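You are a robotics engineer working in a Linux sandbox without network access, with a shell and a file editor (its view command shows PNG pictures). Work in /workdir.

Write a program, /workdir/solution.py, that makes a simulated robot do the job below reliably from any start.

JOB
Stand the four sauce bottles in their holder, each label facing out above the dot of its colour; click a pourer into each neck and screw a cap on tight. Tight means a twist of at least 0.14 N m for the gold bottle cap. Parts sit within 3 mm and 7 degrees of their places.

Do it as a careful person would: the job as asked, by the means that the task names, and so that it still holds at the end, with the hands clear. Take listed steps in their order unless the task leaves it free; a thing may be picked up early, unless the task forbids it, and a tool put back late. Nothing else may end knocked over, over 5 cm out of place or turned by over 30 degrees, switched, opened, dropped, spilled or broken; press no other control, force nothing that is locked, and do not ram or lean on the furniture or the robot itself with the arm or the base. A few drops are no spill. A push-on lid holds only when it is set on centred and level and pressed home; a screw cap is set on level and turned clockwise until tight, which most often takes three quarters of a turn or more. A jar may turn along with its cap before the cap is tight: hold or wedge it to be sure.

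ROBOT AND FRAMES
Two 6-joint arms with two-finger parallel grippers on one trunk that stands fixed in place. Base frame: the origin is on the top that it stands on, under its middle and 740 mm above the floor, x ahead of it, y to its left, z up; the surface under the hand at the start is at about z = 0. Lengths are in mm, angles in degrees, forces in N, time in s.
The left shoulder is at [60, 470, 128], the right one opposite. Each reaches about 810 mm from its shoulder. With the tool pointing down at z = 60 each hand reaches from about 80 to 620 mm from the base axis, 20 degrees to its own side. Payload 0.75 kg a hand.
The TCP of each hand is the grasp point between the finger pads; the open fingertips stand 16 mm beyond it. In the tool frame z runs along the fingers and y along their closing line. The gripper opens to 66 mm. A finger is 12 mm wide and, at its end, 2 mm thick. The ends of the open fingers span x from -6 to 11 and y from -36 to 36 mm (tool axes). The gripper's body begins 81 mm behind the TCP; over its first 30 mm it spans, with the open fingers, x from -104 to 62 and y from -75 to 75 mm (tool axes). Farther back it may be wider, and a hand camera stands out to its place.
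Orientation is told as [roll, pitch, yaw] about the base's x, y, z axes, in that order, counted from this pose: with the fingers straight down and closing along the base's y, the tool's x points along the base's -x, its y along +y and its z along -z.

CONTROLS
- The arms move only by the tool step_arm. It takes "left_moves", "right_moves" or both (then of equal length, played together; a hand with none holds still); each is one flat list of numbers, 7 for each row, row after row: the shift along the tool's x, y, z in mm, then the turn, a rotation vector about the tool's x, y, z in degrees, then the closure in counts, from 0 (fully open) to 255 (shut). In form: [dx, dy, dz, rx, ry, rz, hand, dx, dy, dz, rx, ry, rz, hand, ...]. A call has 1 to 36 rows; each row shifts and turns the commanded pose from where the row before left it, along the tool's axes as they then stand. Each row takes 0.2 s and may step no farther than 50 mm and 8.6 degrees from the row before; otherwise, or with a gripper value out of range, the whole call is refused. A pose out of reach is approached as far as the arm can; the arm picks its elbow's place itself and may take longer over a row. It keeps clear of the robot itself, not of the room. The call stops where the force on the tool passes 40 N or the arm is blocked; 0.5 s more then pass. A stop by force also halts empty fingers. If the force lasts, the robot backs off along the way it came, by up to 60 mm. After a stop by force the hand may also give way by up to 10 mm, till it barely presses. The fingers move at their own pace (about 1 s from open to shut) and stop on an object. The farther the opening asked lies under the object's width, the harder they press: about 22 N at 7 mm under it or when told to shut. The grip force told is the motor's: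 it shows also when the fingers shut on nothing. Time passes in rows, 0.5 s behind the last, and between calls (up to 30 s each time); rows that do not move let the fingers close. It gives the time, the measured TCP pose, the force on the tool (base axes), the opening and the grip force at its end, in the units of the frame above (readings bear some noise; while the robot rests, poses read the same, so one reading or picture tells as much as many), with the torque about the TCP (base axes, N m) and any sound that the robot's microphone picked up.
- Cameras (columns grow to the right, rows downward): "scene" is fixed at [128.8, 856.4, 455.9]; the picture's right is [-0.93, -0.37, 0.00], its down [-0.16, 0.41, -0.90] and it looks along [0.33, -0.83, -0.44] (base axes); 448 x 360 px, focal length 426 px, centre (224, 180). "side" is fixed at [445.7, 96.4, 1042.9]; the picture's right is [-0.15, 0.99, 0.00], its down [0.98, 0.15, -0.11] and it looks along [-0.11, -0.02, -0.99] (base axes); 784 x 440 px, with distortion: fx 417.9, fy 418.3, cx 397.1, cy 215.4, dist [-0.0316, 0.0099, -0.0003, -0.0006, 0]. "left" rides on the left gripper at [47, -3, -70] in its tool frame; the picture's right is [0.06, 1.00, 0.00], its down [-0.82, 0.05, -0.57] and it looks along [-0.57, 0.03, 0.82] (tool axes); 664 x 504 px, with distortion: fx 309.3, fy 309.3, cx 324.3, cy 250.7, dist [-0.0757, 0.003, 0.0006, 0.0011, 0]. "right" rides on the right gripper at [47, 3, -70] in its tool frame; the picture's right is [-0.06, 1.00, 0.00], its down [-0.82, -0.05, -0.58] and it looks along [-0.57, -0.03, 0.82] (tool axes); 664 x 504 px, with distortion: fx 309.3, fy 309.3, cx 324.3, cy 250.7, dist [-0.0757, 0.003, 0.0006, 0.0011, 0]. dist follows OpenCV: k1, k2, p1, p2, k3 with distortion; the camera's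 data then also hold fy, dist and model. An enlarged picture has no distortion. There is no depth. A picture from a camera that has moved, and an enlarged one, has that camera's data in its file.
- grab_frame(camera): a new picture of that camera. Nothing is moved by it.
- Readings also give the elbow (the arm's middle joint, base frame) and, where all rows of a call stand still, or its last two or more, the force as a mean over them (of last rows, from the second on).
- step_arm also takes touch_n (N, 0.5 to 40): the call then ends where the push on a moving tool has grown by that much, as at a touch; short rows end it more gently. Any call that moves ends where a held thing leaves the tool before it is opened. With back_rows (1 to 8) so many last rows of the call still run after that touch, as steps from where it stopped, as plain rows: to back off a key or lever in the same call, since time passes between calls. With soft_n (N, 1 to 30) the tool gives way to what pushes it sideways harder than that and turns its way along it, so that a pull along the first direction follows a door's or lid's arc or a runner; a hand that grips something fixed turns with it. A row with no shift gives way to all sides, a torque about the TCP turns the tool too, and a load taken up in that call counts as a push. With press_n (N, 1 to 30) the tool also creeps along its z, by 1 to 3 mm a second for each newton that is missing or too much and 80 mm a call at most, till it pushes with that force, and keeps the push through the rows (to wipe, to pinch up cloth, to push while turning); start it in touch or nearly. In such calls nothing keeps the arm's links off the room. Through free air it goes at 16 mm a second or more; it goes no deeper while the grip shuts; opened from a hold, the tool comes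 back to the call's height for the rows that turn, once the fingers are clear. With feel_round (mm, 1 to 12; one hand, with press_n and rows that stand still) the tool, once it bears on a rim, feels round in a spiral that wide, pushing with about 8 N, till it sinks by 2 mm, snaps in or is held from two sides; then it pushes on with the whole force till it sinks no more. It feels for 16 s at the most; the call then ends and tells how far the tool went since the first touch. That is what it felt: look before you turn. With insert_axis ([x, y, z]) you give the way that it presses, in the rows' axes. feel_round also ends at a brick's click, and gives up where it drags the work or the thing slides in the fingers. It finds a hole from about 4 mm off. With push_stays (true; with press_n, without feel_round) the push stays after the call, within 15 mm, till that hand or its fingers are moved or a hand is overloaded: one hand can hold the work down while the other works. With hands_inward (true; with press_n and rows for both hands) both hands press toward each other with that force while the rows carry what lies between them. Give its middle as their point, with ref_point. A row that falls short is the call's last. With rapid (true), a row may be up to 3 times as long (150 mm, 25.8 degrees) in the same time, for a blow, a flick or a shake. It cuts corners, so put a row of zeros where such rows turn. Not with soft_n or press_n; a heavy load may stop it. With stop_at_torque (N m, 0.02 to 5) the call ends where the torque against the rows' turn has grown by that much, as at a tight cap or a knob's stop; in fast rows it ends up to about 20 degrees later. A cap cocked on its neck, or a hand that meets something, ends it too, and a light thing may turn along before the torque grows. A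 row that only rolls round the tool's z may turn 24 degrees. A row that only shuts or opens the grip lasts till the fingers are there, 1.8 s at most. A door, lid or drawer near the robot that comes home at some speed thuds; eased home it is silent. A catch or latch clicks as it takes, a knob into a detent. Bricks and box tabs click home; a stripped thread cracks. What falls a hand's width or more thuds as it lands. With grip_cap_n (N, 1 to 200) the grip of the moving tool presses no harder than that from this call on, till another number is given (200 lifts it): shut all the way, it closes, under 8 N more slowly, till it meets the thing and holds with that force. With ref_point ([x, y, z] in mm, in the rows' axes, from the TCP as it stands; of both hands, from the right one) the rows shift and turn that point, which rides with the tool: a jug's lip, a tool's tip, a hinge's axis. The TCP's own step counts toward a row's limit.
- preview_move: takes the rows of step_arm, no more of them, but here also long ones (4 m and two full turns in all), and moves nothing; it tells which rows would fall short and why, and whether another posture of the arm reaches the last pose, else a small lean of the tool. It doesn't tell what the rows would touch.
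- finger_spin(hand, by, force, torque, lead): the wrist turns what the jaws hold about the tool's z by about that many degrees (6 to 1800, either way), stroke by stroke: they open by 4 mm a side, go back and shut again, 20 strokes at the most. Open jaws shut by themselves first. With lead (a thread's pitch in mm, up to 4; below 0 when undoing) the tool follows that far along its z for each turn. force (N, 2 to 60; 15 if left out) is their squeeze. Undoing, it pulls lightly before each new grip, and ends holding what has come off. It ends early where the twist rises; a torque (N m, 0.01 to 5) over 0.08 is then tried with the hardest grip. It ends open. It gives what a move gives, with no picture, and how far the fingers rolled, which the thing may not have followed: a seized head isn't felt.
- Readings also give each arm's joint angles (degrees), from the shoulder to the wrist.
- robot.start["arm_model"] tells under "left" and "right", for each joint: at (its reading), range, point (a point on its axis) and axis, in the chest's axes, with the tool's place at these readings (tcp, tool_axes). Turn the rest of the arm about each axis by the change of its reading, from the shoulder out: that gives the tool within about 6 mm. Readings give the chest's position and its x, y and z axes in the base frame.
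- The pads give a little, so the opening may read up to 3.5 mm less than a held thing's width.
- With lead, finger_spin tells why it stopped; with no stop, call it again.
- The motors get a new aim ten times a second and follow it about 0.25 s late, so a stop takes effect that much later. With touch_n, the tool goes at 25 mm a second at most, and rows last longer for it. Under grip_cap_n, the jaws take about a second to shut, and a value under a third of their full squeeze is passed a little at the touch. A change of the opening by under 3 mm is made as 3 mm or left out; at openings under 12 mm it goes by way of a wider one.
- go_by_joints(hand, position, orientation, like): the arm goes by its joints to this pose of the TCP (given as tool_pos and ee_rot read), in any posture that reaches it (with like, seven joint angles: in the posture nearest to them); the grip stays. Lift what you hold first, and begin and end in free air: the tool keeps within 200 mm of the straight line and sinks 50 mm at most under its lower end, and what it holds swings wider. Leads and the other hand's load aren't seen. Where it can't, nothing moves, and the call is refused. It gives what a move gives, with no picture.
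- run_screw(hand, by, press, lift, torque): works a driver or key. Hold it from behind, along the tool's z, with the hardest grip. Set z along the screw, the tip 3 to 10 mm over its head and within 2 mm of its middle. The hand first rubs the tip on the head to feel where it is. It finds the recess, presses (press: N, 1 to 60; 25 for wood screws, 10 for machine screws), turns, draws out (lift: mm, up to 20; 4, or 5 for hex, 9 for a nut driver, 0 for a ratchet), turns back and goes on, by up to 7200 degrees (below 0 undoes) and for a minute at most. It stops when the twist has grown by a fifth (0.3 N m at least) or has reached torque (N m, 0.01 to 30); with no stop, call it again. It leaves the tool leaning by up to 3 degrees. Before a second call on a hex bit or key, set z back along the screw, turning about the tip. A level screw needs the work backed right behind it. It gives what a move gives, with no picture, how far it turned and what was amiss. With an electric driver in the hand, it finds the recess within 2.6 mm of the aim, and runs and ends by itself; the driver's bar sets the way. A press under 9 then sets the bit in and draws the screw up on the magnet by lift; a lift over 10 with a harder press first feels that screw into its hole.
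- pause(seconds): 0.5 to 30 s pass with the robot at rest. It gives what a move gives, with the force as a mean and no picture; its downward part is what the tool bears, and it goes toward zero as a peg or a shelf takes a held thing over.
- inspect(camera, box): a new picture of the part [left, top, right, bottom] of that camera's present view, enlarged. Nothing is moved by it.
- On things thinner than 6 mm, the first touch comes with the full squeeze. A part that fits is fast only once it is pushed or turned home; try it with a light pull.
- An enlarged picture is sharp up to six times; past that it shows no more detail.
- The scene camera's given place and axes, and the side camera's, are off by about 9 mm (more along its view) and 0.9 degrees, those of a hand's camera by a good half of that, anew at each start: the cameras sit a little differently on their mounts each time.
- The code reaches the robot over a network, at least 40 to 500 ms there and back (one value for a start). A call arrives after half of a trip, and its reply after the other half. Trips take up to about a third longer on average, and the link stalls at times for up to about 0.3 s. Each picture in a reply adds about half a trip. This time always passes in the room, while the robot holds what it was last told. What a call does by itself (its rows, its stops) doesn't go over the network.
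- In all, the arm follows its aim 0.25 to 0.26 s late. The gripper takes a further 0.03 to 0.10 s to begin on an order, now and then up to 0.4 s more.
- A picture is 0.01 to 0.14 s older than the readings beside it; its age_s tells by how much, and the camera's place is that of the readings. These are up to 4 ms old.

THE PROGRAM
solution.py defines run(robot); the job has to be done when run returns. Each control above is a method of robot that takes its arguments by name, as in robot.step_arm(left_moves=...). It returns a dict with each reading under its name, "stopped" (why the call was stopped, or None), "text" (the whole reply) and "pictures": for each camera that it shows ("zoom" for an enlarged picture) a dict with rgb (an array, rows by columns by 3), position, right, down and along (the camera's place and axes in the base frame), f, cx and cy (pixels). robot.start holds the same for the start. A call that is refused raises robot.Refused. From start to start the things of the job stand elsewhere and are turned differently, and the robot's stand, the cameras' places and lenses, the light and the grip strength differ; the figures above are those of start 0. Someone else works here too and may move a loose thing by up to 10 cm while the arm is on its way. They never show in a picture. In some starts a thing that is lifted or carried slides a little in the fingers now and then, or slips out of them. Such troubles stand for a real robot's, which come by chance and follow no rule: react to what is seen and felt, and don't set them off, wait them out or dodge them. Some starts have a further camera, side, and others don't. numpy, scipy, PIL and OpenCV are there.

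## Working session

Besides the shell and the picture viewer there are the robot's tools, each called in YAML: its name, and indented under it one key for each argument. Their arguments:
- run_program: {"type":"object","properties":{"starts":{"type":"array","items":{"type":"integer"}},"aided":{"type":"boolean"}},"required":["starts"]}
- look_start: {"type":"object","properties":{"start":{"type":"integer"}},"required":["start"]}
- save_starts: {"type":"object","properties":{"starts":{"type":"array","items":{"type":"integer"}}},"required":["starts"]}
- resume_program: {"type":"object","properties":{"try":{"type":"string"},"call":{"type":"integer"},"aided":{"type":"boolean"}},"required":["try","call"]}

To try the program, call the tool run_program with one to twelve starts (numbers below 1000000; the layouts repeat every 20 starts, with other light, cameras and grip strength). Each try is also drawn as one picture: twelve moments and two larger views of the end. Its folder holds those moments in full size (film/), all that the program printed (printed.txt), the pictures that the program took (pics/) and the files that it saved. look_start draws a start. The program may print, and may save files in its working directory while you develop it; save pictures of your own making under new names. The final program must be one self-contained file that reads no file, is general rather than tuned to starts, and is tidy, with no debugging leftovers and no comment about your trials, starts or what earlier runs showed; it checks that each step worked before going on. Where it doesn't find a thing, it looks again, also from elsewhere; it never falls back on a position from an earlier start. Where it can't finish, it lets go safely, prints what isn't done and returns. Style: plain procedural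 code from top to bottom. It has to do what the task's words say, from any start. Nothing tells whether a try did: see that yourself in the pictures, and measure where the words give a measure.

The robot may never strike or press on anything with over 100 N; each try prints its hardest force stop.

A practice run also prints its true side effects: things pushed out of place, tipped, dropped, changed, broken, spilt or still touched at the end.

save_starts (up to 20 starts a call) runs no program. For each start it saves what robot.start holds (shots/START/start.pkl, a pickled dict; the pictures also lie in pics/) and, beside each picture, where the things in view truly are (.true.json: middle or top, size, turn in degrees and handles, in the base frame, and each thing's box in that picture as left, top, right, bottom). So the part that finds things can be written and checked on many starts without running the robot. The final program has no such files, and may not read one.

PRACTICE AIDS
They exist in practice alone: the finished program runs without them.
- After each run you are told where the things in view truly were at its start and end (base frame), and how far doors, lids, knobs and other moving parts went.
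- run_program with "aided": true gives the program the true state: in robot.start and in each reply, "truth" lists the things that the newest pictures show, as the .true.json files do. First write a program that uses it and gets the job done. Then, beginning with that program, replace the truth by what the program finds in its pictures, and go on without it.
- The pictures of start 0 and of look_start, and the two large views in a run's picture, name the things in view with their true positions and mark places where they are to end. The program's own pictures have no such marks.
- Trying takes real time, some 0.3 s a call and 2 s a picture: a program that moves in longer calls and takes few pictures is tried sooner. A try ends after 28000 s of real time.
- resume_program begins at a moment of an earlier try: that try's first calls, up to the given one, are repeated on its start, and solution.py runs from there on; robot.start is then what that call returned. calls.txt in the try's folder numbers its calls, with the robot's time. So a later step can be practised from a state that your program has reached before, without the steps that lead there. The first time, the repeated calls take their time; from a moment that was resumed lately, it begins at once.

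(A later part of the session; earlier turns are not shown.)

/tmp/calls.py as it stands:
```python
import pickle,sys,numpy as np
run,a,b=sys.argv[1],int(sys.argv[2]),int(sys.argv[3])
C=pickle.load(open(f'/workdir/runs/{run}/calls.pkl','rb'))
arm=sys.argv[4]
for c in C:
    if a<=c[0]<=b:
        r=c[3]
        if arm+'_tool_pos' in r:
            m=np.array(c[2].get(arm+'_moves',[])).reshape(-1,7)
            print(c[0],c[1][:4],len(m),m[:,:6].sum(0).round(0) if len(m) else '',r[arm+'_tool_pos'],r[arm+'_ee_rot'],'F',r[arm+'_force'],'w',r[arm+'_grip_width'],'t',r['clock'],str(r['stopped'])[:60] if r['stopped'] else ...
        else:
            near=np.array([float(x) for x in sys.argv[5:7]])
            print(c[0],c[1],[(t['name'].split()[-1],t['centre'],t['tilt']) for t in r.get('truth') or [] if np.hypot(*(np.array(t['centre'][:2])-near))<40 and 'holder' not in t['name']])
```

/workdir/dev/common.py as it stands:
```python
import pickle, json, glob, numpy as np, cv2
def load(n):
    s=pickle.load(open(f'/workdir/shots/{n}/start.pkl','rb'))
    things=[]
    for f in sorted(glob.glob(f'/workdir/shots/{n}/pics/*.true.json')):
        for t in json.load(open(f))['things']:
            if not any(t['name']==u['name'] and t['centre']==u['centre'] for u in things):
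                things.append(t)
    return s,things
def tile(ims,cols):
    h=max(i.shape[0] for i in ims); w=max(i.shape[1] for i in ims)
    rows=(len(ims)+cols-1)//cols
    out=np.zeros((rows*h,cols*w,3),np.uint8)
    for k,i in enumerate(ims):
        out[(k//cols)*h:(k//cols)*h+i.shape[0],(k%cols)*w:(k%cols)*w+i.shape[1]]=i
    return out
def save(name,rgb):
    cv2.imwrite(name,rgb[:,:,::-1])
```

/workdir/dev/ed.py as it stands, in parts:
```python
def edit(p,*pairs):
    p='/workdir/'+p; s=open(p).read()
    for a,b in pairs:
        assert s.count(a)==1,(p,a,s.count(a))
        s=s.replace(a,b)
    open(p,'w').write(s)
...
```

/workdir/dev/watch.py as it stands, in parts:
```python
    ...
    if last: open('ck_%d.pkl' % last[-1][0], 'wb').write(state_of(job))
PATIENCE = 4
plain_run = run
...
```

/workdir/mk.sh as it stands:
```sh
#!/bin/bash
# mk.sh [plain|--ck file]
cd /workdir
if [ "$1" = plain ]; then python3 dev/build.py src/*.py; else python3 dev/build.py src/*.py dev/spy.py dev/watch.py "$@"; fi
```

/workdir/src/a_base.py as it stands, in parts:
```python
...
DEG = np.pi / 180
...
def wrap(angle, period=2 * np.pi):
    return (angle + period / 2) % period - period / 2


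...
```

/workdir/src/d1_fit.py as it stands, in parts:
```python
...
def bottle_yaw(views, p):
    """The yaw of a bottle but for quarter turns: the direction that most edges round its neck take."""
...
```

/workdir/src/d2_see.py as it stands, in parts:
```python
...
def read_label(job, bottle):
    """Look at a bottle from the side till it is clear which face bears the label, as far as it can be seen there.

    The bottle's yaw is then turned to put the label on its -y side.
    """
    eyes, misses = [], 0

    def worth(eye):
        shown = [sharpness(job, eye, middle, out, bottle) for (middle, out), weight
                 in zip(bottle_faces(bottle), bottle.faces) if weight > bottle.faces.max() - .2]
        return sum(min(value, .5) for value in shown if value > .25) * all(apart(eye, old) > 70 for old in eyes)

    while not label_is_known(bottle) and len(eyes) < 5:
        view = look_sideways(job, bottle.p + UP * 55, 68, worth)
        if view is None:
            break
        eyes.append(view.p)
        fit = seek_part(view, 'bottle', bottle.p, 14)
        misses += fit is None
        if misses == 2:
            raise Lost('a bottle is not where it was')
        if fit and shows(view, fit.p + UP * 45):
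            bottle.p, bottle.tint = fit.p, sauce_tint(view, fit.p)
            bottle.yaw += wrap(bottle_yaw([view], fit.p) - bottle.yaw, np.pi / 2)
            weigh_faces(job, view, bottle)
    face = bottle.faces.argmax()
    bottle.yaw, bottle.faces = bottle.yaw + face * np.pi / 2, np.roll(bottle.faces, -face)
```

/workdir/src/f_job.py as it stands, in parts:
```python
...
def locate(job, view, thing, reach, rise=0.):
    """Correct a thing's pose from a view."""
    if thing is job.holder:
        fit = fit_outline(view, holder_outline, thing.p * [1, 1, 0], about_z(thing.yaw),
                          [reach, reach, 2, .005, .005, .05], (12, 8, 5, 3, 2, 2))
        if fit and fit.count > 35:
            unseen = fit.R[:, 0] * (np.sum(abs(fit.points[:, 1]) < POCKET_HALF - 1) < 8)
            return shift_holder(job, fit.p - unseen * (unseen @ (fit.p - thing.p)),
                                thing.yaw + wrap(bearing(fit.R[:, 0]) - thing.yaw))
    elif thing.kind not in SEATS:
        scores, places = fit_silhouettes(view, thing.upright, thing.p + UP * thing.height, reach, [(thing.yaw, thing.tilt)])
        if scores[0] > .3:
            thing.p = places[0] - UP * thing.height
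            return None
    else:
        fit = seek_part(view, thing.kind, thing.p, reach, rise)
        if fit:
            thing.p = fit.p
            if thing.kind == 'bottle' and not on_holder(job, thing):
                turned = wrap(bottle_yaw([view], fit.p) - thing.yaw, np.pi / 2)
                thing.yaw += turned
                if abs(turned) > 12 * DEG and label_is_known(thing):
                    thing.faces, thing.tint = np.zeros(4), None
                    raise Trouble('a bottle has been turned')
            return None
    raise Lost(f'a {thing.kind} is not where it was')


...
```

```bash
cd /workdir && python3 - <<'E'
exec(open('/workdir/dev/ed.py').read())
edit('src/d2_see.py',("""            bottle.yaw += wrap(bottle_yaw([view], fit.p) - bottle.yaw, np.pi / 2)
""",""))
edit('src/f_job.py',("abs(turned) > 12 * DEG and","abs(turned) > 15 * DEG and"))
E
sed -i 's/^PATIENCE = 4$/PATIENCE = 8/' dev/watch.py; ls -lt dev | head -50; ls shots | tr '\n' ' '
```

```text
total 14608
-rw-r--r-- 1 agent agent     6664 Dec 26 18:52 watch.py
-rw-r--r-- 1 agent agent    92959 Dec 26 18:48 plain_032.py
drwxr-xr-x 2 agent agent     4096 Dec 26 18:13 src_031
-rw-r--r-- 1 agent agent      238 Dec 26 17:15 t_click.py
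drwxr-xr-x 2 agent agent     4096 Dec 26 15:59 src_024
-rw-r--r-- 1 agent agent     1280 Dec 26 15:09 t_probe.py
-rw-r--r-- 1 agent agent     3022 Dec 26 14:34 t_drop.py
drwxr-xr-x 2 agent agent     4096 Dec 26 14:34 src_021
drwxr-xr-x 2 agent agent     4096 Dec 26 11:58 src_019
-rw-r--r-- 1 agent agent      213 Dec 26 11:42 v_drop.py
drwxr-xr-x 2 agent agent     4096 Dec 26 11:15 src_018
-rw-r--r-- 1 agent agent     2535 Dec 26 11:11 geo.py
-rw-r--r-- 1 agent agent     1797 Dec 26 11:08 close.py
-rw-r--r-- 1 agent agent     2526 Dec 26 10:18 mock.py
-rw-r--r-- 1 agent agent      326 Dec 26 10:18 ed.py
-rw-r--r-- 1 agent agent      768 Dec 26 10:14 e11.py
-rw-r--r-- 1 agent agent     2183 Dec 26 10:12 stats.py
-rw-r--r-- 1 agent agent     3009 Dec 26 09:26 data.py
-rw-r--r-- 1 agent agent      429 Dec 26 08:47 build.py
-rw-r--r-- 1 agent agent     1920 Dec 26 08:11 e10.py
-rw-r--r-- 1 agent agent      794 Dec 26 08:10 f3.py
-rw-r--r-- 1 agent agent     1746 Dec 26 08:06 aid.py
-rw-r--r-- 1 agent agent     2360 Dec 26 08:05 spy.py
-rw-r--r-- 1 agent agent     2044 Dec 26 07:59 f2.py
-rw-r--r-- 1 agent agent     1266 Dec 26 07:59 plot.py
-rw-r--r-- 1 agent agent     1937 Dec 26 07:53 e9.py
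-rw-r--r-- 1 agent agent     3447 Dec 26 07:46 e8.py
-rw-r--r-- 1 agent agent      736 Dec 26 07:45 f1.py
-rw-r--r-- 1 agent agent     1631 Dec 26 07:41 e7.py
-rw-r--r-- 1 agent agent     1546 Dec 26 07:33 e6.py
-rw-r--r-- 1 agent agent     2937 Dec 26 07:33 ops0.py
-rw-r--r-- 1 agent agent     4557 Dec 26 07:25 e5.py
-rw-r--r-- 1 agent agent     1156 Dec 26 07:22 t1.py
-rw-r--r-- 1 agent agent     1957 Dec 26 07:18 t2.py
-rw-r--r-- 1 agent agent      966 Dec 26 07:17 t3.py
-rw-r--r-- 1 agent agent     1894 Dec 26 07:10 m11.py
-rw-r--r-- 1 agent agent 10709587 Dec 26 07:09 fing.pkl
-rw-r--r-- 1 agent agent     1245 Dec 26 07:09 m10.py
-rw-r--r-- 1 agent agent     1683 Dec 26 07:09 cal_m9.pkl
-rw-r--r-- 1 agent agent     1626 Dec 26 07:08 m9.py
-rw-r--r-- 1 agent agent     1512 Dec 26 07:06 m8.py
-rw-r--r-- 1 agent agent      889 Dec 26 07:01 m7.py
-rw-r--r-- 1 agent agent     1635 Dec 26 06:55 e4.py
-rw-r--r-- 1 agent agent     1717 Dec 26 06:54 m6.py
-rw-r--r-- 1 agent agent   979909 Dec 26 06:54 poses_004_start3.pkl
-rw-r--r-- 1 agent agent   941871 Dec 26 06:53 poses_005_start16.pkl
-rw-r--r-- 1 agent agent   983110 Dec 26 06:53 poses_005_start4.pkl
-rw-r--r-- 1 agent agent  1011381 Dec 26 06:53 poses_005_start11.pkl
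-rw-r--r-- 1 agent agent     6340 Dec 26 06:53 vis0.py
0 1 10 11 12 13 14 15 16 17 18 19 2 3 4 5 6 7 8 9 
```

```bash
cd /workdir && ./mk.sh && cat dev/mock.py dev/geo.py dev/spy.py
```

```text
exec(open('/workdir/dev/data.py').read())
from common import load
import time
def mock(n):
    s,T=load(n); T=true_things(T); rb=Record(start=s)
    job=Record(arms=[make_arm(rb,'left',1),make_arm(rb,'right',-1)],things=[make_thing('post',(0,0,0)),make_thing('shoulder',(60,470,0)),make_thing('shoulder',(60,-470,0))]+T)
    if not any(t.kind=='leaflet' for t in T): job.things.append(make_thing('leaflet',(500,0,0)))
    job.holder=[t for t in T if t.kind=='holder'][0]
    job.slots=[Record(x=x,colour=k,parts=[],done=0) for k,x in enumerate(POCKETS)]
    return job
def relay(job,t,takers):
    r=plan_relay(job,t,takers)
    if r is None: return ' [NO RELAY %s %s]'%(t.kind,t.p[:2])
    way,spot,yaw=r; t.p=spot; t.yaw=yaw
    return ' [%s %s%.0f c%.0f]'%(t.kind[0],way.arm.name[0],np.arcsin(way.grip.R[2,:2]@way.grip.R[0,:2]*0+np.hypot(*way.grip.R[2,:2]))/DEG,way.cost)
for n in map(int,sys.argv[1:]):
    job=mock(n); t0=time.time(); s=''
    way=plan_holder(job)
    if way:
        g=way[-1]; s+='holder %s %.0f'%((g.p-job.holder.p)[:2],(g.yaw-job.holder.yaw)/DEG)
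        job.things+=way
        for t in in_the_way(job,way): s+=relay(job,t,job.arms)
        job.things=job.things[:-5]
        w=plan_holder_grip(job,g); s+=' grip %s'%(w and (w.arm.name,round(w.cost,1),(w.grip.R.T@([3,0,11]-w.grip.p))[0].round(),(np.arcsin(np.hypot(*w.grip.R[2,:2]))/DEG).round()),)
        job.holder.p,job.holder.yaw=g.p,g.yaw
    s+=' slots '+'/'.join(''.join(a.name[0] for a in arms_for(job,sl))+'%.0f'%max(slack(a,slot_place(job,sl,'cap')) for a in job.arms) for sl in job.slots)
    for kind in ('bottle','pourer','cap'):
        todo=list(job.slots); loose=[t for t in job.things if t.kind==kind]; tries=0
        while todo and tries<12:
            tries+=1
            pairs=[(t,sl) for t in loose for sl in todo if kind!='bottle' or t.name[0]=='crlb'[sl.colour]]
            opts=[(w.cost-apart(t.p,job.arms[w.arm is job.arms[0]].shoulder)/40,k,w,sl) for k,(t,sl) in enumerate(pairs) for w in [plan_direct(job,t,sl)] if w]
            if opts:
                _,_,w,sl=min(opts); t=w.thing; t.p=slot_place(job,sl,kind); t.yaw=job.holder.yaw
                loose=[o for o in loose if o is not t]; todo=[o for o in todo if o is not sl]; s+=' %s%s%.0f'%(kind[0],w.arm.name[0],w.cost)
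            else:
                t,sl=min(pairs,key=lambda pr:min(apart(pr[0].p,a.shoulder) for a in arms_for(job,pr[1]))); s+=relay(job,t,arms_for(job,sl))
        if todo: s+=' FAILED'
    print(n,s,'%.0fs'%(time.time()-t0),flush=True)
exec(open('/workdir/dev/close.py').read())
def shrunk(view, p, density=2.5):
    factor = density * np.linalg.norm(p - view.p) / view.f[0]
    if factor > .8: return view
    rgb = cv2.resize(view.rgb, None, fx=factor, fy=factor, interpolation=cv2.INTER_AREA)
    return Record(**{**vars(view), 'rgb': rgb, 'f': view.f * factor, 'centre': (view.centre + .5) * factor - .5})
def unlike(inner, outer):
    return np.linalg.norm(np.log(inner / outer) @ np.array([[1, 0, .15], [-1, -1, .15], [0, 1, .15]]), axis=-1) * 1.5
UNLIKE=(unlike,is_anything,is_anything)
def arc(r,h,n,look,eye,lo,hi=2):
    pts,out=contour(r,2,n); c=out@unit(eye*[1,1,0]); keep=(c>lo)&(c<hi)
    return pts[keep]+UP*h,np.cross(UP,out[keep]),look
def bundle(S,views,feats,G0,free,top,iters=3,tilt=.0):
    G=np.array(G0,float); poses=[None]*len(S)
    for it in range(iters):
        obs=[]
        for k,(i,v) in enumerate(zip(S,views)):
            outline=lambda eye:feats(G,eye)
            if poses[k] is None:
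                f=seek_outline(v,outline,i.est,np.eye(3),(4,4,4) if i.what=='hand' else (1,1,0),[3,3,3 if i.what=='hand' else .01,0,0,0])
            else: f=fit_outline(v,outline,poses[k],np.eye(3),[3,3,3 if i.what=='hand' else .01,0,0,0],(3,2,2))
            if not f: continue
            poses[k]=f.p; eye=v.p-f.p
            E=[find_edges(v,f.p+a,t,look,2) for a,t,look in feats(G,eye)]
            px=np.vstack([e[0] for e in E]); nm=np.vstack([e[1] for e in E]); ok=np.isfinite(px[:,0])
            def res(p,G): return ((project(v,p+np.vstack([a for a,_,_ in feats(G,eye)]))-px)*nm).sum(1)[ok]
            r=res(f.p,G); Jp=np.array([res(f.p+d,G)-r for d in np.eye(3)*1e-3]).T*1e3; Jg=np.array([res(f.p,G+d)-r for d in np.eye(len(G))*1e-5]).T*1e5
            w=1/np.sqrt(1+(r/.4)**2)
            obs.append((k,r*w,Jp*w[:,None],Jg*w[:,None],ok.mean()))
        A=np.diag([1e-3 if f else 1e12 for f in free]); b=np.zeros(len(G))
        for k,r,Jp,Jg,_ in obs:
            e=poses[k][2]-S[k].true[2]; wz=.25 if S[k].what=='hand' else 1
            Jp=np.vstack([Jp,[0,0,wz]]); Jg=np.vstack([Jg,np.zeros(len(G))]); r=np.r_[r,wz*np.clip(e,-5,5)]
            P=np.eye(len(r))-Jp@np.linalg.pinv(Jp); A=A+Jg.T@P@Jg; b=b+Jg.T@P@r
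        G=G-np.linalg.solve(A,b)
        err=np.array([(poses[k]-S[k].true)@about_z(bearing(S[k].tool[1][:,0])) for k,*_ in obs])
        print(G,'rms %.2f seen %.2f'%(np.sqrt(np.mean(np.concatenate([o[1] for o in obs])**2)),np.mean([o[4] for o in obs])),'err',np.median(err,0),err.std(0),flush=True)
    return G,poses

import pickle, time, traceback, base64
T0 = time.time()
np.set_printoptions(precision=2, suppress=True, linewidth=200)
class Spy:
    def __init__(s, robot, first=0):
        s.r = robot; s.start = robot.start; s.Refused = robot.Refused; s.n = first; s.calls = []; s.truth = robot.start.get('truth'); s.job = None
    def __getattr__(s, name):
        def f(**kw):
            t0 = time.time(); r = getattr(s.r, name)(**kw); s.n += 1; r['wall'] = time.time() - t0
            if r.get('pictures'): s.truth = r.get('truth')
            st = {a.name: (None if a.command is None else a.command.copy(), a.extra_lag.copy()) for a in s.job.arms} if s.job else None
            s.calls.append((s.n, name, kw, {k: v for k, v in r.items() if k not in ('pictures', 'scene', 'side', 'left', 'right')}, st))
            return r
        return f
SPY = []
def note(*a):
    def fmt(x):
        if isinstance(x, (float, np.floating)): return '%.2f' % x
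        if isinstance(x, (list, tuple)): return '[' + ' '.join(fmt(y) for y in x) + ']'
        return str(x)
    open('say.txt', 'a').write('%d ' % (SPY[0].n if SPY else 0) + ' '.join(fmt(x) for x in a) + '\n')
def brief(reply):
    keep = [l for l in reply['text'].split('\n') if not any(l.startswith(k) for k in ('left_', 'right_', 'chest', 'clock', 'truth', 'left joints', 'right joints'))]
    return ' | '.join(keep)[:600]
def state_of(job):
    robots = [a.robot for a in job.arms]; views = job.views
    for a in job.arms: a.robot = None
    job.views = []
    s = pickle.dumps(job)
    for a, r in zip(job.arms, robots): a.robot = r
    job.views = views
    return s
def checkpoint(job, tag):
    SPY[0].pause(seconds=.5)
    open('ck_%d.pkl' % SPY[0].n, 'wb').write(state_of(job)); note('CHECKPOINT', tag)
def dump(job):
    pickle.dump(SPY[0].calls, open('calls.pkl', 'wb')); open('ck_end.pkl', 'wb').write(state_of(job))
    note('real', time.time() - T0, 'cpu', time.process_time())
def begin(robot):
    first = globals().get('RESUME_AT', 0)
    spy = Spy(robot, first); SPY.append(spy)
    if first:
        job = pickle.loads(base64.b64decode(RESUME_STATE))
        for a in job.arms: a.robot = spy; take_readings(a, spy.start)
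    else:
        job = Record(arms=[make_arm(spy, 'left', 1), make_arm(spy, 'right', -1)], views=[], things=[make_thing('post', (0, 0, 0))])
    spy.job = job
    return job
```

run_program:
  starts: [207,212,213,214,215,216,217,218,219,222,224,227]
  aided: true

```text
start 207: the program ran to its end; ended at 1262 s after 620 calls; force stops 1, the hardest at 44 N; side effects: none; picture: runs/033_start207/film.png
truly, at the start (base frame, mm): oak bottle holder middle [285.0, -143.0, 16.0], turned -179.0 degrees; chocolate sauce bottle middle [449.0, -455.0, 52.0], turned 137.0 degrees; raspberry sauce bottle middle [367.0, 231.0, 52.0], turned -78.0 degrees; lemon sauce bottle middle [458.0, -342.0, 52.0], turned 41.0 degrees; blueberry sauce bottle middle [204.0, 242.0, 52.0], turned -91.0 degrees; white pourer middle [366.0, 86.0, 12.0], turned -5.0 degrees; white pourer middle [312.0, 155.0, 12.0], turned 170.0 degrees; white pourer middle [462.0, 291.0, 12.0], turned -99.0 degrees; white pourer middle [435.0, -12.0, 12.0], turned 18.0 degrees; gold bottle cap middle [156.0, -296.0, 16.0], turned 106.0 degrees; gold bottle cap middle [282.0, 41.0, 16.0], turned -107.0 degrees; gold bottle cap middle [381.0, -243.0, 16.0], turned 129.0 degrees; gold bottle cap middle [318.0, -315.0, 16.0], turned -90.0 degrees; bottling leaflet middle [649.0, -50.0, 133.0], turned -90.0 degrees
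truly, at the end (base frame, mm): oak bottle holder middle [284.0, -145.0, 16.0], turned -179.0 degrees; chocolate sauce bottle middle [395.0, -143.0, 62.0], turned 179.0 degrees; raspberry sauce bottle middle [322.0, -144.0, 62.0], turned -179.0 degrees; lemon sauce bottle middle [247.0, -145.0, 62.0], turned 179.0 degrees; blueberry sauce bottle middle [173.0, -146.0, 62.0], turned 179.0 degrees; white pourer middle [395.0, -143.0, 117.0], turned -143.0 degrees; white pourer middle [247.0, -145.0, 117.0], turned 42.0 degrees; white pourer middle [173.0, -146.0, 117.0], turned 110.0 degrees; white pourer middle [322.0, -144.0, 117.0], turned 92.0 degrees; gold bottle cap middle [395.0, -143.0, 116.0], turned -98.0 degrees; gold bottle cap middle [173.0, -146.0, 116.0], turned 32.0 degrees; gold bottle cap middle [247.0, -145.0, 116.0], turned 47.0 degrees; gold bottle cap middle [322.0, -144.0, 116.0], turned 90.0 degrees
Done: four bottles stand in the holder, with pourers clicked in and caps tight.
troubles: ['the right arm was stopped: stopped in row 6 (right hand): the force on the tool passed its limit at 44 N (the readings are from after the stop); the commanded pose is now the measured one', 'the right arm was stopped: stopped in row 8 (right hand): the held thing left the tool; the commanded pose is now the measured one', 'a pourer is not where it was']

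start 212: the program ran to its end; ended at 1185 s after 529 calls; force stops 0; side effects: none; picture: runs/033_start212/film.png
truly, at the start (base frame, mm): oak bottle holder middle [387.0, -9.0, 16.0], turned 96.0 degrees; chocolate sauce bottle middle [265.0, -244.0, 52.0], turned -6.0 degrees; raspberry sauce bottle middle [219.0, 188.0, 52.0], turned -63.0 degrees; lemon sauce bottle middle [313.0, -415.0, 52.0], turned 126.0 degrees; blueberry sauce bottle middle [352.0, 352.0, 52.0], turned -122.0 degrees; white pourer middle [270.0, -28.0, 12.0], turned -160.0 degrees; white pourer middle [216.0, 114.0, 12.0], turned 178.0 degrees; white pourer middle [523.0, 231.0, 12.0], turned -127.0 degrees; white pourer middle [366.0, 202.0, 12.0], turned 30.0 degrees; gold bottle cap middle [110.0, -61.0, 16.0], turned 46.0 degrees; gold bottle cap middle [261.0, -151.0, 16.0], turned 31.0 degrees; gold bottle cap middle [336.0, -303.0, 16.0], turned -150.0 degrees; gold bottle cap middle [177.0, -147.0, 16.0], turned 11.0 degrees; bottling leaflet middle [593.0, -105.0, 133.0], turned -92.0 degrees
truly, at the end (base frame, mm): oak bottle holder middle [353.0, -6.0, 16.0], turned 92.0 degrees; chocolate sauce bottle middle [357.0, -117.0, 62.0], turned 90.0 degrees; raspberry sauce bottle middle [354.0, -43.0, 62.0], turned 89.0 degrees; lemon sauce bottle middle [352.0, 31.0, 62.0], turned 89.0 degrees; blueberry sauce bottle middle [350.0, 105.0, 62.0], turned 91.0 degrees; white pourer middle [357.0, -117.0, 117.0], turned 47.0 degrees; white pourer middle [352.0, 31.0, 117.0], turned -18.0 degrees; white pourer middle [354.0, -43.0, 117.0], turned -157.0 degrees; gold bottle cap middle [352.0, 31.0, 116.0], turned 149.0 degrees; gold bottle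 cap middle [350.0, 105.0, 116.0], turned -159.0 degrees; gold bottle cap middle [357.0, -117.0, 116.0], turned 28.0 degrees; gold bottle cap middle [354.0, -43.0, 116.0], turned 151.0 degrees
Done: four bottles stand in the holder, with pourers clicked in and caps tight.
troubles: []

start 213: the program ran to its end; ended at 1122 s after 510 calls; force stops 0; side effects: none; picture: runs/033_start213/film.png
truly, at the start (base frame, mm): oak bottle holder middle [273.0, 7.0, 16.0], turned 19.0 degrees; chocolate sauce bottle middle [542.0, -233.0, 52.0], turned 23.0 degrees; raspberry sauce bottle middle [425.0, 401.0, 52.0], turned 46.0 degrees; lemon sauce bottle middle [302.0, -130.0, 52.0], turned -92.0 degrees; blueberry sauce bottle middle [337.0, 219.0, 52.0], turned 27.0 degrees; white pourer middle [471.0, 204.0, 12.0], turned -178.0 degrees; white pourer middle [359.0, 340.0, 12.0], turned 67.0 degrees; white pourer middle [185.0, 404.0, 12.0], turned -9.0 degrees; white pourer middle [496.0, 480.0, 12.0], turned 79.0 degrees; gold bottle cap middle [455.0, -294.0, 16.0], turned 48.0 degrees; gold bottle cap middle [305.0, -213.0, 16.0], turned -49.0 degrees; gold bottle cap middle [389.0, -275.0, 16.0], turned 130.0 degrees; gold bottle cap middle [493.0, -161.0, 16.0], turned 11.0 degrees; bottling leaflet middle [618.0, 153.0, 133.0], turned -90.0 degrees
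truly, at the end (base frame, mm): oak bottle holder middle [288.0, 8.0, 16.0], turned 31.0 degrees; chocolate sauce bottle middle [193.0, -49.0, 62.0], turned 30.0 degrees; raspberry sauce bottle middle [256.0, -11.0, 62.0], turned 30.0 degrees; lemon sauce bottle middle [320.0, 27.0, 62.0], turned 29.0 degrees; blueberry sauce bottle middle [383.0, 66.0, 62.0], turned 29.0 degrees; white pourer middle [383.0, 66.0, 117.0], turned -4.0 degrees; white pourer middle [256.0, -11.0, 117.0], turned -172.0 degrees; white pourer middle [193.0, -49.0, 117.0], turned -114.0 degrees; white pourer middle [320.0, 27.0, 117.0], turned 174.0 degrees; gold bottle cap middle [383.0, 66.0, 116.0], turned 130.0 degrees; gold bottle cap middle [193.0, -49.0, 116.0], turned 133.0 degrees; gold bottle cap middle [256.0, -11.0, 116.0], turned -24.0 degrees; gold bottle cap middle [320.0, 27.0, 116.0], turned 19.0 degrees
Done: four bottles stand in the holder, with pourers clicked in and caps tight.
troubles: []

start 214: the program ran to its end; ended at 1220 s after 608 calls; force stops 0; side effects: none; picture: runs/033_start214/film.png
truly, at the start (base frame, mm): oak bottle holder middle [230.0, 187.0, 16.0], turned 3.0 degrees; chocolate sauce bottle middle [298.0, 35.0, 52.0], turned 6.0 degrees; raspberry sauce bottle middle [150.0, 320.0, 52.0], turned -72.0 degrees; lemon sauce bottle middle [365.0, -39.0, 52.0], turned -35.0 degrees; blueberry sauce bottle middle [483.0, 417.0, 52.0], turned 152.0 degrees; white pourer middle [311.0, 398.0, 12.0], turned 176.0 degrees; white pourer middle [410.0, 418.0, 12.0], turned 81.0 degrees; white pourer middle [236.0, 315.0, 12.0], turned -72.0 degrees; white pourer middle [362.0, 399.0, 12.0], turned 81.0 degrees; gold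 bottle cap middle [206.0, -69.0, 16.0], turned -66.0 degrees; gold bottle cap middle [178.0, -269.0, 16.0], turned 8.0 degrees; gold bottle cap middle [381.0, -133.0, 16.0], turned 125.0 degrees; gold bottle cap middle [316.0, -333.0, 16.0], turned 0.0 degrees; bottling leaflet middle [555.0, 67.0, 133.0], turned -89.0 degrees
truly, at the end (base frame, mm): oak bottle holder middle [245.0, 194.0, 16.0], turned 1.0 degrees; chocolate sauce bottle middle [135.0, 193.0, 62.0], turned 1.0 degrees; raspberry sauce bottle middle [209.0, 194.0, 62.0], turned -1.0 degrees; lemon sauce bottle middle [283.0, 194.0, 62.0], turned 1.0 degrees; blueberry sauce bottle middle [357.0, 195.0, 62.0], turned 0.0 degrees; white pourer middle [135.0, 193.0, 117.0], turned -74.0 degrees; white pourer middle [357.0, 195.0, 117.0], turned -142.0 degrees; white pourer middle [209.0, 194.0, 117.0], turned -11.0 degrees; white pourer middle [283.0, 194.0, 117.0], turned -164.0 degrees; gold bottle cap middle [135.0, 193.0, 116.0], turned 135.0 degrees; gold bottle cap middle [283.0, 194.0, 116.0], turned -174.0 degrees; gold bottle cap middle [209.0, 194.0, 116.0], turned -71.0 degrees; gold bottle cap middle [357.0, 195.0, 116.0], turned -149.0 degrees
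Done: four bottles stand in the holder, with pourers clicked in and caps tight.
troubles: ['a cap is not where it was']

start 215: the program ran to its end; ended at 1743 s after 766 calls; force stops 0; side effects: none; picture: runs/033_start215/film.png
truly, at the start (base frame, mm): oak bottle holder middle [427.0, -33.0, 16.0], turned -87.0 degrees; chocolate sauce bottle middle [181.0, -164.0, 52.0], turned 91.0 degrees; raspberry sauce bottle middle [353.0, 313.0, 52.0], turned -74.0 degrees; lemon sauce bottle middle [220.0, 0.0, 52.0], turned 51.0 degrees; blueberry sauce bottle middle [282.0, 170.0, 52.0], turned 42.0 degrees; white pourer middle [590.0, 399.0, 12.0], turned -83.0 degrees; white pourer middle [455.0, 275.0, 12.0], turned 167.0 degrees; white pourer middle [296.0, 63.0, 12.0], turned 115.0 degrees; white pourer middle [540.0, 278.0, 12.0], turned 90.0 degrees; gold bottle cap middle [507.0, -4.0, 16.0], turned 97.0 degrees; gold bottle cap middle [517.0, -314.0, 16.0], turned 10.0 degrees; gold bottle cap middle [280.0, -323.0, 16.0], turned -119.0 degrees; gold bottle cap middle [335.0, -188.0, 16.0], turned 166.0 degrees; bottling leaflet middle [645.0, 12.0, 133.0], turned -91.0 degrees
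truly, at the end (base frame, mm): oak bottle holder middle [409.0, -19.0, 16.0], turned -83.0 degrees; chocolate sauce bottle middle [395.0, 92.0, 62.0], turned -83.0 degrees; raspberry sauce bottle middle [404.0, 18.0, 62.0], turned -83.0 degrees; lemon sauce bottle middle [413.0, -56.0, 62.0], turned -84.0 degrees; blueberry sauce bottle middle [422.0, -129.0, 62.0], turned -85.0 degrees; white pourer middle [404.0, 18.0, 117.0], turned 24.0 degrees; white pourer middle [395.0, 92.0, 117.0], turned -57.0 degrees; white pourer middle [413.0, -56.0, 117.0], turned 112.0 degrees; white pourer middle [422.0, -129.0, 117.0], turned 125.0 degrees; gold bottle cap middle [395.0, 92.0, 116.0], turned 161.0 degrees; gold bottle cap middle [422.0, -129.0, 116.0], turned -163.0 degrees; gold bottle cap middle [413.0, -56.0, 116.0], turned 74.0 degrees; gold bottle cap middle [404.0, 18.0, 116.0], turned -70.0 degrees
Done: four bottles stand in the holder, with pourers clicked in and caps tight.
troubles: ['the left arm was stopped: stopped in row 9 (left hand): the held thing left the tool; the commanded pose is now the measured one']

start 216: the program ran to its end; ended at 1259 s after 551 calls; force stops 0; side effects: none; picture: runs/033_start216/film.png
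truly, at the start (base frame, mm): oak bottle holder middle [222.0, -17.0, 16.0], turned -4.0 degrees; chocolate sauce bottle middle [441.0, -401.0, 52.0], turned -54.0 degrees; raspberry sauce bottle middle [259.0, 97.0, 52.0], turned -77.0 degrees; lemon sauce bottle middle [168.0, -303.0, 52.0], turned 66.0 degrees; blueberry sauce bottle middle [97.0, 257.0, 52.0], turned 26.0 degrees; white pourer middle [228.0, 170.0, 12.0], turned -41.0 degrees; white pourer middle [375.0, 255.0, 12.0], turned 107.0 degrees; white pourer middle [300.0, 250.0, 12.0], turned 162.0 degrees; white pourer middle [132.0, 126.0, 12.0], turned -75.0 degrees; gold bottle cap middle [316.0, -295.0, 16.0], turned -141.0 degrees; gold bottle cap middle [211.0, -207.0, 16.0], turned 93.0 degrees; gold bottle cap middle [353.0, -382.0, 16.0], turned 31.0 degrees; gold bottle cap middle [126.0, -171.0, 16.0], turned -134.0 degrees; bottling leaflet middle [537.0, -7.0, 133.0], turned -88.0 degrees
truly, at the end (base frame, mm): oak bottle holder middle [239.0, -9.0, 16.0], turned -10.0 degrees; chocolate sauce bottle middle [131.0, 12.0, 62.0], turned -10.0 degrees; raspberry sauce bottle middle [203.0, -2.0, 62.0], turned -12.0 degrees; lemon sauce bottle middle [276.0, -16.0, 62.0], turned -10.0 degrees; blueberry sauce bottle middle [348.0, -29.0, 62.0], turned -12.0 degrees; white pourer middle [348.0, -29.0, 117.0], turned -31.0 degrees; white pourer middle [203.0, -2.0, 117.0], turned -79.0 degrees; white pourer middle [131.0, 12.0, 117.0], turned -42.0 degrees; white pourer middle [276.0, -16.0, 117.0], turned -11.0 degrees; gold bottle cap middle [276.0, -16.0, 116.0], turned 74.0 degrees; gold bottle cap middle [348.0, -29.0, 116.0], turned -93.0 degrees; gold bottle cap middle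 [203.0, -2.0, 116.0], turned -94.0 degrees; gold bottle cap middle [131.0, 12.0, 116.0], turned -23.0 degrees
Done: four bottles stand in the holder, with pourers clicked in and caps tight.
troubles: []

start 217: the program ran to its end; ended at 1501 s after 735 calls; force stops 0; side effects: none; picture: runs/033_start217/film.png
truly, at the start (base frame, mm): oak bottle holder middle [389.0, 32.0, 16.0], turned 146.0 degrees; chocolate sauce bottle middle [576.0, -173.0, 52.0], turned -112.0 degrees; raspberry sauce bottle middle [438.0, 367.0, 52.0], turned -59.0 degrees; lemon sauce bottle middle [383.0, -149.0, 52.0], turned -20.0 degrees; blueberry sauce bottle middle [525.0, 420.0, 52.0], turned 109.0 degrees; white pourer middle [212.0, 368.0, 12.0], turned -2.0 degrees; white pourer middle [250.0, 187.0, 12.0], turned 69.0 degrees; white pourer middle [438.0, 188.0, 12.0], turned 11.0 degrees; white pourer middle [266.0, 314.0, 12.0], turned -148.0 degrees; gold bottle cap middle [481.0, -132.0, 16.0], turned -155.0 degrees; gold bottle cap middle [523.0, -263.0, 16.0], turned -70.0 degrees; gold bottle cap middle [469.0, -206.0, 16.0], turned -98.0 degrees; gold bottle cap middle [161.0, -70.0, 16.0], turned -161.0 degrees; bottling leaflet middle [658.0, 118.0, 133.0], turned -91.0 degrees
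truly, at the end (base frame, mm): oak bottle holder middle [372.0, 18.0, 16.0], turned 139.0 degrees; chocolate sauce bottle middle [455.0, -55.0, 62.0], turned 138.0 degrees; raspberry sauce bottle middle [399.0, -6.0, 62.0], turned 137.0 degrees; lemon sauce bottle middle [345.0, 43.0, 62.0], turned 139.0 degrees; blueberry sauce bottle middle [288.0, 91.0, 62.0], turned 139.0 degrees; white pourer middle [345.0, 43.0, 117.0], turned 131.0 degrees; white pourer middle [399.0, -6.0, 117.0], turned -101.0 degrees; white pourer middle [288.0, 91.0, 117.0], turned -5.0 degrees; gold bottle cap middle [288.0, 91.0, 116.0], turned 36.0 degrees; gold bottle cap middle [399.0, -6.0, 116.0], turned 111.0 degrees; gold bottle cap middle [455.0, -55.0, 116.0], turned 75.0 degrees; gold bottle cap middle [345.0, 43.0, 116.0], turned -31.0 degrees
Done: four bottles stand in the holder, with pourers clicked in and caps tight.
troubles: ['the right arm was stopped: stopped in row 9 (right hand): the held thing left the tool; the commanded pose is now the measured one']

start 218: the program ran to its end; ended at 1014 s after 507 calls; force stops 0; side effects: none; picture: runs/033_start218/film.png
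truly, at the start (base frame, mm): oak bottle holder middle [361.0, 199.0, 16.0], turned -84.0 degrees; chocolate sauce bottle middle [353.0, -279.0, 52.0], turned -123.0 degrees; raspberry sauce bottle middle [480.0, 151.0, 52.0], turned -83.0 degrees; lemon sauce bottle middle [481.0, -273.0, 52.0], turned -114.0 degrees; blueberry sauce bottle middle [470.0, 339.0, 52.0], turned 28.0 degrees; white pourer middle [259.0, 166.0, 12.0], turned -166.0 degrees; white pourer middle [85.0, 181.0, 12.0], turned -41.0 degrees; white pourer middle [272.0, 393.0, 12.0], turned 123.0 degrees; white pourer middle [448.0, 252.0, 12.0], turned 46.0 degrees; gold bottle cap middle [411.0, -34.0, 16.0], turned -55.0 degrees; gold bottle cap middle [406.0, -122.0, 16.0], turned 146.0 degrees; gold bottle cap middle [468.0, 63.0, 16.0], turned 38.0 degrees; gold bottle cap middle [173.0, 19.0, 16.0], turned -35.0 degrees; bottling leaflet middle [656.0, 22.0, 133.0], turned -90.0 degrees
truly, at the end (base frame, mm): oak bottle holder middle [361.0, 199.0, 16.0], turned -84.0 degrees; chocolate sauce bottle middle [350.0, 309.0, 62.0], turned -87.0 degrees; raspberry sauce bottle middle [357.0, 236.0, 62.0], turned -86.0 degrees; lemon sauce bottle middle [365.0, 162.0, 62.0], turned -87.0 degrees; blueberry sauce bottle middle [371.0, 88.0, 62.0], turned -85.0 degrees; white pourer middle [357.0, 236.0, 117.0], turned 91.0 degrees; white pourer middle [371.0, 88.0, 117.0], turned 71.0 degrees; white pourer middle [350.0, 309.0, 117.0], turned -107.0 degrees; white pourer middle [365.0, 162.0, 117.0], turned -171.0 degrees; gold bottle cap middle [365.0, 162.0, 116.0], turned 149.0 degrees; gold bottle cap middle [371.0, 88.0, 116.0], turned -12.0 degrees; gold bottle cap middle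 [350.0, 309.0, 116.0], turned -147.0 degrees; gold bottle cap middle [357.0, 236.0, 116.0], turned 133.0 degrees
Done: four bottles stand in the holder, with pourers clicked in and caps tight.
troubles: []

start 219: the program ran to its end; ended at 1013 s after 485 calls; force stops 0; side effects: none; picture: runs/033_start219/film.png
truly, at the start (base frame, mm): oak bottle holder middle [375.0, 169.0, 16.0], turned 92.0 degrees; chocolate sauce bottle middle [313.0, -83.0, 52.0], turned 72.0 degrees; raspberry sauce bottle middle [484.0, 469.0, 52.0], turned -94.0 degrees; lemon sauce bottle middle [478.0, 108.0, 52.0], turned 95.0 degrees; blueberry sauce bottle middle [352.0, 420.0, 52.0], turned -108.0 degrees; white pourer middle [215.0, 300.0, 12.0], turned -158.0 degrees; white pourer middle [234.0, 424.0, 12.0], turned -36.0 degrees; white pourer middle [262.0, 136.0, 12.0], turned -63.0 degrees; white pourer middle [264.0, 529.0, 12.0], turned 102.0 degrees; gold bottle cap middle [228.0, -24.0, 16.0], turned 44.0 degrees; gold bottle cap middle [334.0, -204.0, 16.0], turned -49.0 degrees; gold bottle cap middle [537.0, -136.0, 16.0], turned 77.0 degrees; gold bottle cap middle [467.0, -125.0, 16.0], turned 44.0 degrees; bottling leaflet middle [640.0, 138.0, 133.0], turned -94.0 degrees
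truly, at the end (base frame, mm): oak bottle holder middle [375.0, 169.0, 16.0], turned 92.0 degrees; chocolate sauce bottle middle [379.0, 59.0, 62.0], turned 90.0 degrees; raspberry sauce bottle middle [376.0, 133.0, 62.0], turned 90.0 degrees; lemon sauce bottle middle [374.0, 206.0, 62.0], turned 90.0 degrees; blueberry sauce bottle middle [371.0, 281.0, 62.0], turned 90.0 degrees; white pourer middle [374.0, 206.0, 117.0], turned 7.0 degrees; white pourer middle [379.0, 59.0, 117.0], turned 89.0 degrees; white pourer middle [371.0, 281.0, 117.0], turned -161.0 degrees; white pourer middle [376.0, 133.0, 117.0], turned -162.0 degrees; gold bottle cap middle [379.0, 59.0, 116.0], turned -134.0 degrees; gold bottle cap middle [374.0, 206.0, 116.0], turned 160.0 degrees; gold bottle cap middle [371.0, 281.0, 116.0], turned -111.0 degrees; gold bottle cap middle [376.0, 133.0, 116.0], turned -54.0 degrees
Done: four bottles stand in the holder, with pourers clicked in and caps tight.
troubles: []

start 222: the program ran to its end; ended at 1333 s after 578 calls; force stops 0; side effects: none; picture: runs/033_start222/film.png
truly, at the start (base frame, mm): oak bottle holder middle [171.0, 112.0, 16.0], turned -1.0 degrees; chocolate sauce bottle middle [187.0, -353.0, 52.0], turned -65.0 degrees; raspberry sauce bottle middle [510.0, 341.0, 52.0], turned -9.0 degrees; lemon sauce bottle middle [547.0, -321.0, 52.0], turned 50.0 degrees; blueberry sauce bottle middle [463.0, 201.0, 52.0], turned 132.0 degrees; white pourer middle [457.0, 5.0, 12.0], turned -152.0 degrees; white pourer middle [220.0, 237.0, 12.0], turned -147.0 degrees; white pourer middle [322.0, -93.0, 12.0], turned -121.0 degrees; white pourer middle [383.0, 307.0, 12.0], turned 101.0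 degrees; gold bottle cap middle [289.0, -4.0, 16.0], turned 139.0 degrees; gold bottle cap middle [301.0, -266.0, 16.0], turned 0.0 degrees; gold bottle cap middle [373.0, -32.0, 16.0], turned 26.0 degrees; gold bottle cap middle [164.0, -44.0, 16.0], turned -152.0 degrees; bottling leaflet middle [608.0, -38.0, 133.0], turned -91.0 degrees
truly, at the end (base frame, mm): oak bottle holder middle [182.0, 119.0, 16.0], turned -10.0 degrees; chocolate sauce bottle middle [73.0, 139.0, 62.0], turned -10.0 degrees; raspberry sauce bottle middle [146.0, 125.0, 62.0], turned -11.0 degrees; lemon sauce bottle middle [219.0, 113.0, 62.0], turned -10.0 degrees; blueberry sauce bottle middle [291.0, 99.0, 62.0], turned -11.0 degrees; white pourer middle [219.0, 113.0, 117.0], turned -48.0 degrees; white pourer middle [146.0, 125.0, 117.0], turned 114.0 degrees; white pourer middle [291.0, 99.0, 117.0], turned -122.0 degrees; white pourer middle [73.0, 139.0, 117.0], turned -105.0 degrees; gold bottle cap middle [73.0, 139.0, 116.0], turned 172.0 degrees; gold bottle cap middle [291.0, 99.0, 116.0], turned 178.0 degrees; gold bottle cap middle [219.0, 113.0, 116.0], turned -149.0 degrees; gold bottle cap middle [146.0, 125.0, 116.0], turned 4.0 degrees
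Done: four bottles stand in the holder, with pourers clicked in and caps tight.
troubles: []

start 224: the program ran to its end; ended at 1153 s after 537 calls; force stops 0; side effects: none; picture: runs/033_start224/film.png
truly, at the start (base frame, mm): oak bottle holder middle [261.0, 9.0, 16.0], turned 128.0 degrees; chocolate sauce bottle middle [432.0, -106.0, 52.0], turned -102.0 degrees; raspberry sauce bottle middle [344.0, 216.0, 52.0], turned -67.0 degrees; lemon sauce bottle middle [280.0, -362.0, 52.0], turned -157.0 degrees; blueberry sauce bottle middle [101.0, 203.0, 52.0], turned -154.0 degrees; white pourer middle [432.0, 69.0, 12.0], turned -162.0 degrees; white pourer middle [435.0, 283.0, 12.0], turned -8.0 degrees; white pourer middle [241.0, 236.0, 12.0], turned 75.0 degrees; white pourer middle [403.0, 351.0, 12.0], turned 171.0 degrees; gold bottle cap middle [206.0, -192.0, 16.0], turned 16.0 degrees; gold bottle cap middle [300.0, -209.0, 16.0], turned -3.0 degrees; gold bottle cap middle [389.0, -230.0, 16.0], turned 104.0 degrees; gold bottle cap middle [91.0, -320.0, 16.0], turned -74.0 degrees
truly, at the end (base frame, mm): oak bottle holder middle [261.0, 9.0, 16.0], turned 128.0 degrees; chocolate sauce bottle middle [328.0, -79.0, 62.0], turned 126.0 degrees; raspberry sauce bottle middle [283.0, -20.0, 62.0], turned 126.0 degrees; lemon sauce bottle middle [239.0, 38.0, 62.0], turned 126.0 degrees; blueberry sauce bottle middle [193.0, 97.0, 62.0], turned 125.0 degrees; white pourer middle [328.0, -79.0, 117.0], turned -43.0 degrees; white pourer middle [283.0, -20.0, 117.0], turned -124.0 degrees; white pourer middle [239.0, 38.0, 117.0], turned -146.0 degrees; white pourer middle [193.0, 97.0, 117.0], turned -85.0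 degrees; gold bottle cap middle [328.0, -79.0, 116.0], turned 156.0 degrees; gold bottle cap middle [283.0, -20.0, 116.0], turned 175.0 degrees; gold bottle cap middle [239.0, 38.0, 116.0], turned 167.0 degrees; gold bottle cap middle [193.0, 97.0, 116.0], turned -80.0 degrees
Done: four bottles stand in the holder, with pourers clicked in and caps tight.
troubles: []

start 227: the program ran to its end; ended at 1109 s after 504 calls; force stops 0; side effects: none; picture: runs/033_start227/film.png
truly, at the start (base frame, mm): oak bottle holder middle [285.0, -143.0, 16.0], turned -179.0 degrees; chocolate sauce bottle middle [449.0, -455.0, 52.0], turned 137.0 degrees; raspberry sauce bottle middle [367.0, 231.0, 52.0], turned -78.0 degrees; lemon sauce bottle middle [459.0, -342.0, 52.0], turned 41.0 degrees; blueberry sauce bottle middle [203.0, 243.0, 52.0], turned -91.0 degrees; white pourer middle [366.0, 87.0, 12.0], turned -5.0 degrees; white pourer middle [312.0, 155.0, 12.0], turned 170.0 degrees; white pourer middle [462.0, 291.0, 12.0], turned -99.0 degrees; white pourer middle [435.0, -12.0, 12.0], turned 18.0 degrees; gold bottle cap middle [156.0, -296.0, 16.0], turned 106.0 degrees; gold bottle cap middle [282.0, 41.0, 16.0], turned -107.0 degrees; gold bottle cap middle [381.0, -243.0, 16.0], turned 129.0 degrees; gold bottle cap middle [318.0, -315.0, 16.0], turned -90.0 degrees
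truly, at the end (base frame, mm): oak bottle holder middle [285.0, -143.0, 16.0], turned -180.0 degrees; chocolate sauce bottle middle [396.0, -142.0, 62.0], turned 179.0 degrees; raspberry sauce bottle middle [322.0, -143.0, 62.0], turned 178.0 degrees; lemon sauce bottle middle [248.0, -143.0, 62.0], turned 179.0 degrees; blueberry sauce bottle middle [174.0, -144.0, 62.0], turned 179.0 degrees; white pourer middle [322.0, -143.0, 117.0], turned -141.0 degrees; white pourer middle [248.0, -143.0, 117.0], turned 52.0 degrees; white pourer middle [174.0, -144.0, 117.0], turned 125.0 degrees; white pourer middle [396.0, -142.0, 117.0], turned 175.0 degrees; gold bottle cap middle [396.0, -142.0, 116.0], turned -97.0 degrees; gold bottle cap middle [174.0, -144.0, 116.0], turned 63.0 degrees; gold bottle cap middle [248.0, -143.0, 116.0], turned 48.0 degrees; gold bottle cap middle [322.0, -143.0, 116.0], turned 88.0 degrees
Done: four bottles stand in the holder, with pourers clicked in and caps tight.
troubles: []
```

```bash
cd /workdir; n=$(grep "TROUBLE" runs/033_start207/say.txt | head -1 | cut -d' ' -f1); awk -v n=$n '$1>=n-14 && $1<=n+8' runs/033_start207/say.txt | cut -c1-330; python3 /tmp/calls.py 033_start207 $((n-6)) $((n+2)) right 247 -145 | cut -c1-250
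```

```text
92   trim [ 0.5   0.24 -1.45] 0
93   closed 42.50 32.60
96   in hand [ 2.65 -0.1  67.1 ] lean 0.8 0.63 w 42.50 at [ 252.03 -216.16  143.85] err [-2.2  0.9  0.8] tilt 1 dyaw 0
96   locate holder [ 289.75 -140.85   -1.16] [109 0.42] err [-0.5  1.2 -1.2] tilt 0 dyaw -1
100   in hand [ 2.7  -0.11 67.09] lean 0.2 0.82 w 42.50 at [ 251.48 -140.54   43.39] err [-0.7  1.5  0.4] tilt 0 dyaw -1
105   trim [-0.31 -0.32  1.95] 5
106   step {} roll -120 foot [ 252.69 -142.67   15.89] tq -0.01 w 42.70 stops so far: 1, the hardest at 44 N | stopped in row 6 (right hand): the force on the tool passed its limit at 44 N (the readings are from after the stop); the commanded pose is now the measured one
106 TROUBLE the right arm was stopped: stopped in row 6 (right hand): the force on the tool passed its limit at 44 N (the readings are from after the stop); the commanded pose is now the measured one 0.82 [95 0.91]
106 == done [1 0 0 0] clock 192.60
106 SET DOWN [ 465. -340.    0.]
110   in hand [ 2.95 -0.91 65.65] lean 0.1 0.94 w 42.70 at [ 463.8  -341.59   34.63] err [-1.4 -1.5  2.6] tilt 2 dyaw -1
112   let go at [ 466.   -339.68    1.55] [5.00 2.20 13.40]
100 grab_frame [('bottle', [247.0, -143.0, 95.0], 0)]
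101 step 4 [ 1.  1. -0. -0.  0. -0.] [248.3, -144.2, 108.4] [1.8, 1.1, -177.8] F [0.1, 1.8, 2.9] w 42.5 t 185.4   []
102 step 4 [ 1. -1. -0.  0.  0. -0.] [248.9, -144.7, 107.3] [1.9, 1.0, -177.9] F [-2.9, -5.7, -2.0] w 42.5 t 186.7   []
103 step 4 [ 0. -1. -0.  0.  0.  0.] [250.5, -143.4, 107.3] [1.6, 1.5, -177.7] F [0.0, -0.9, 1.4] w 42.5 t 188.1   []
104 step 4 [-3.  1. -0. -0. -1.  0.] [248.1, -143.8, 107.3] [1.7, 0.8, -177.8] F [-2.5, -3.4, -2.5] w 42.5 t 189.5   []
105 step 4 [ 2. -1. -0.  0.  1. -0.] [249.3, -143.5, 106.9] [1.6, 1.2, -177.7] F [0.9, 1.0, 1.4] w 42.5 t 190.8   []
106 step 7 [-3. -0. 37. -0. -0. -0.] [248.4, -145.1, 81.9] [1.8, 1.5, -177.6] F [1.2, 2.7, -9.8] w 42.7 t 192.6 stopped in row 6 (right hand): the force on the tool passed   []
107 step 11 [   6.    4. -159.    1.    1.    1.] [248.0, -147.0, 240.7] [1.3, 2.0, -178.6] F [2.3, 1.0, -8.5] w 42.7 t 195.8   []
108 go_b 0  [248.1, -147.1, 241.0] [1.3, 2.1, -178.6] F [1.3, 2.0, -2.7] w 42.7 t 196.6   []
```

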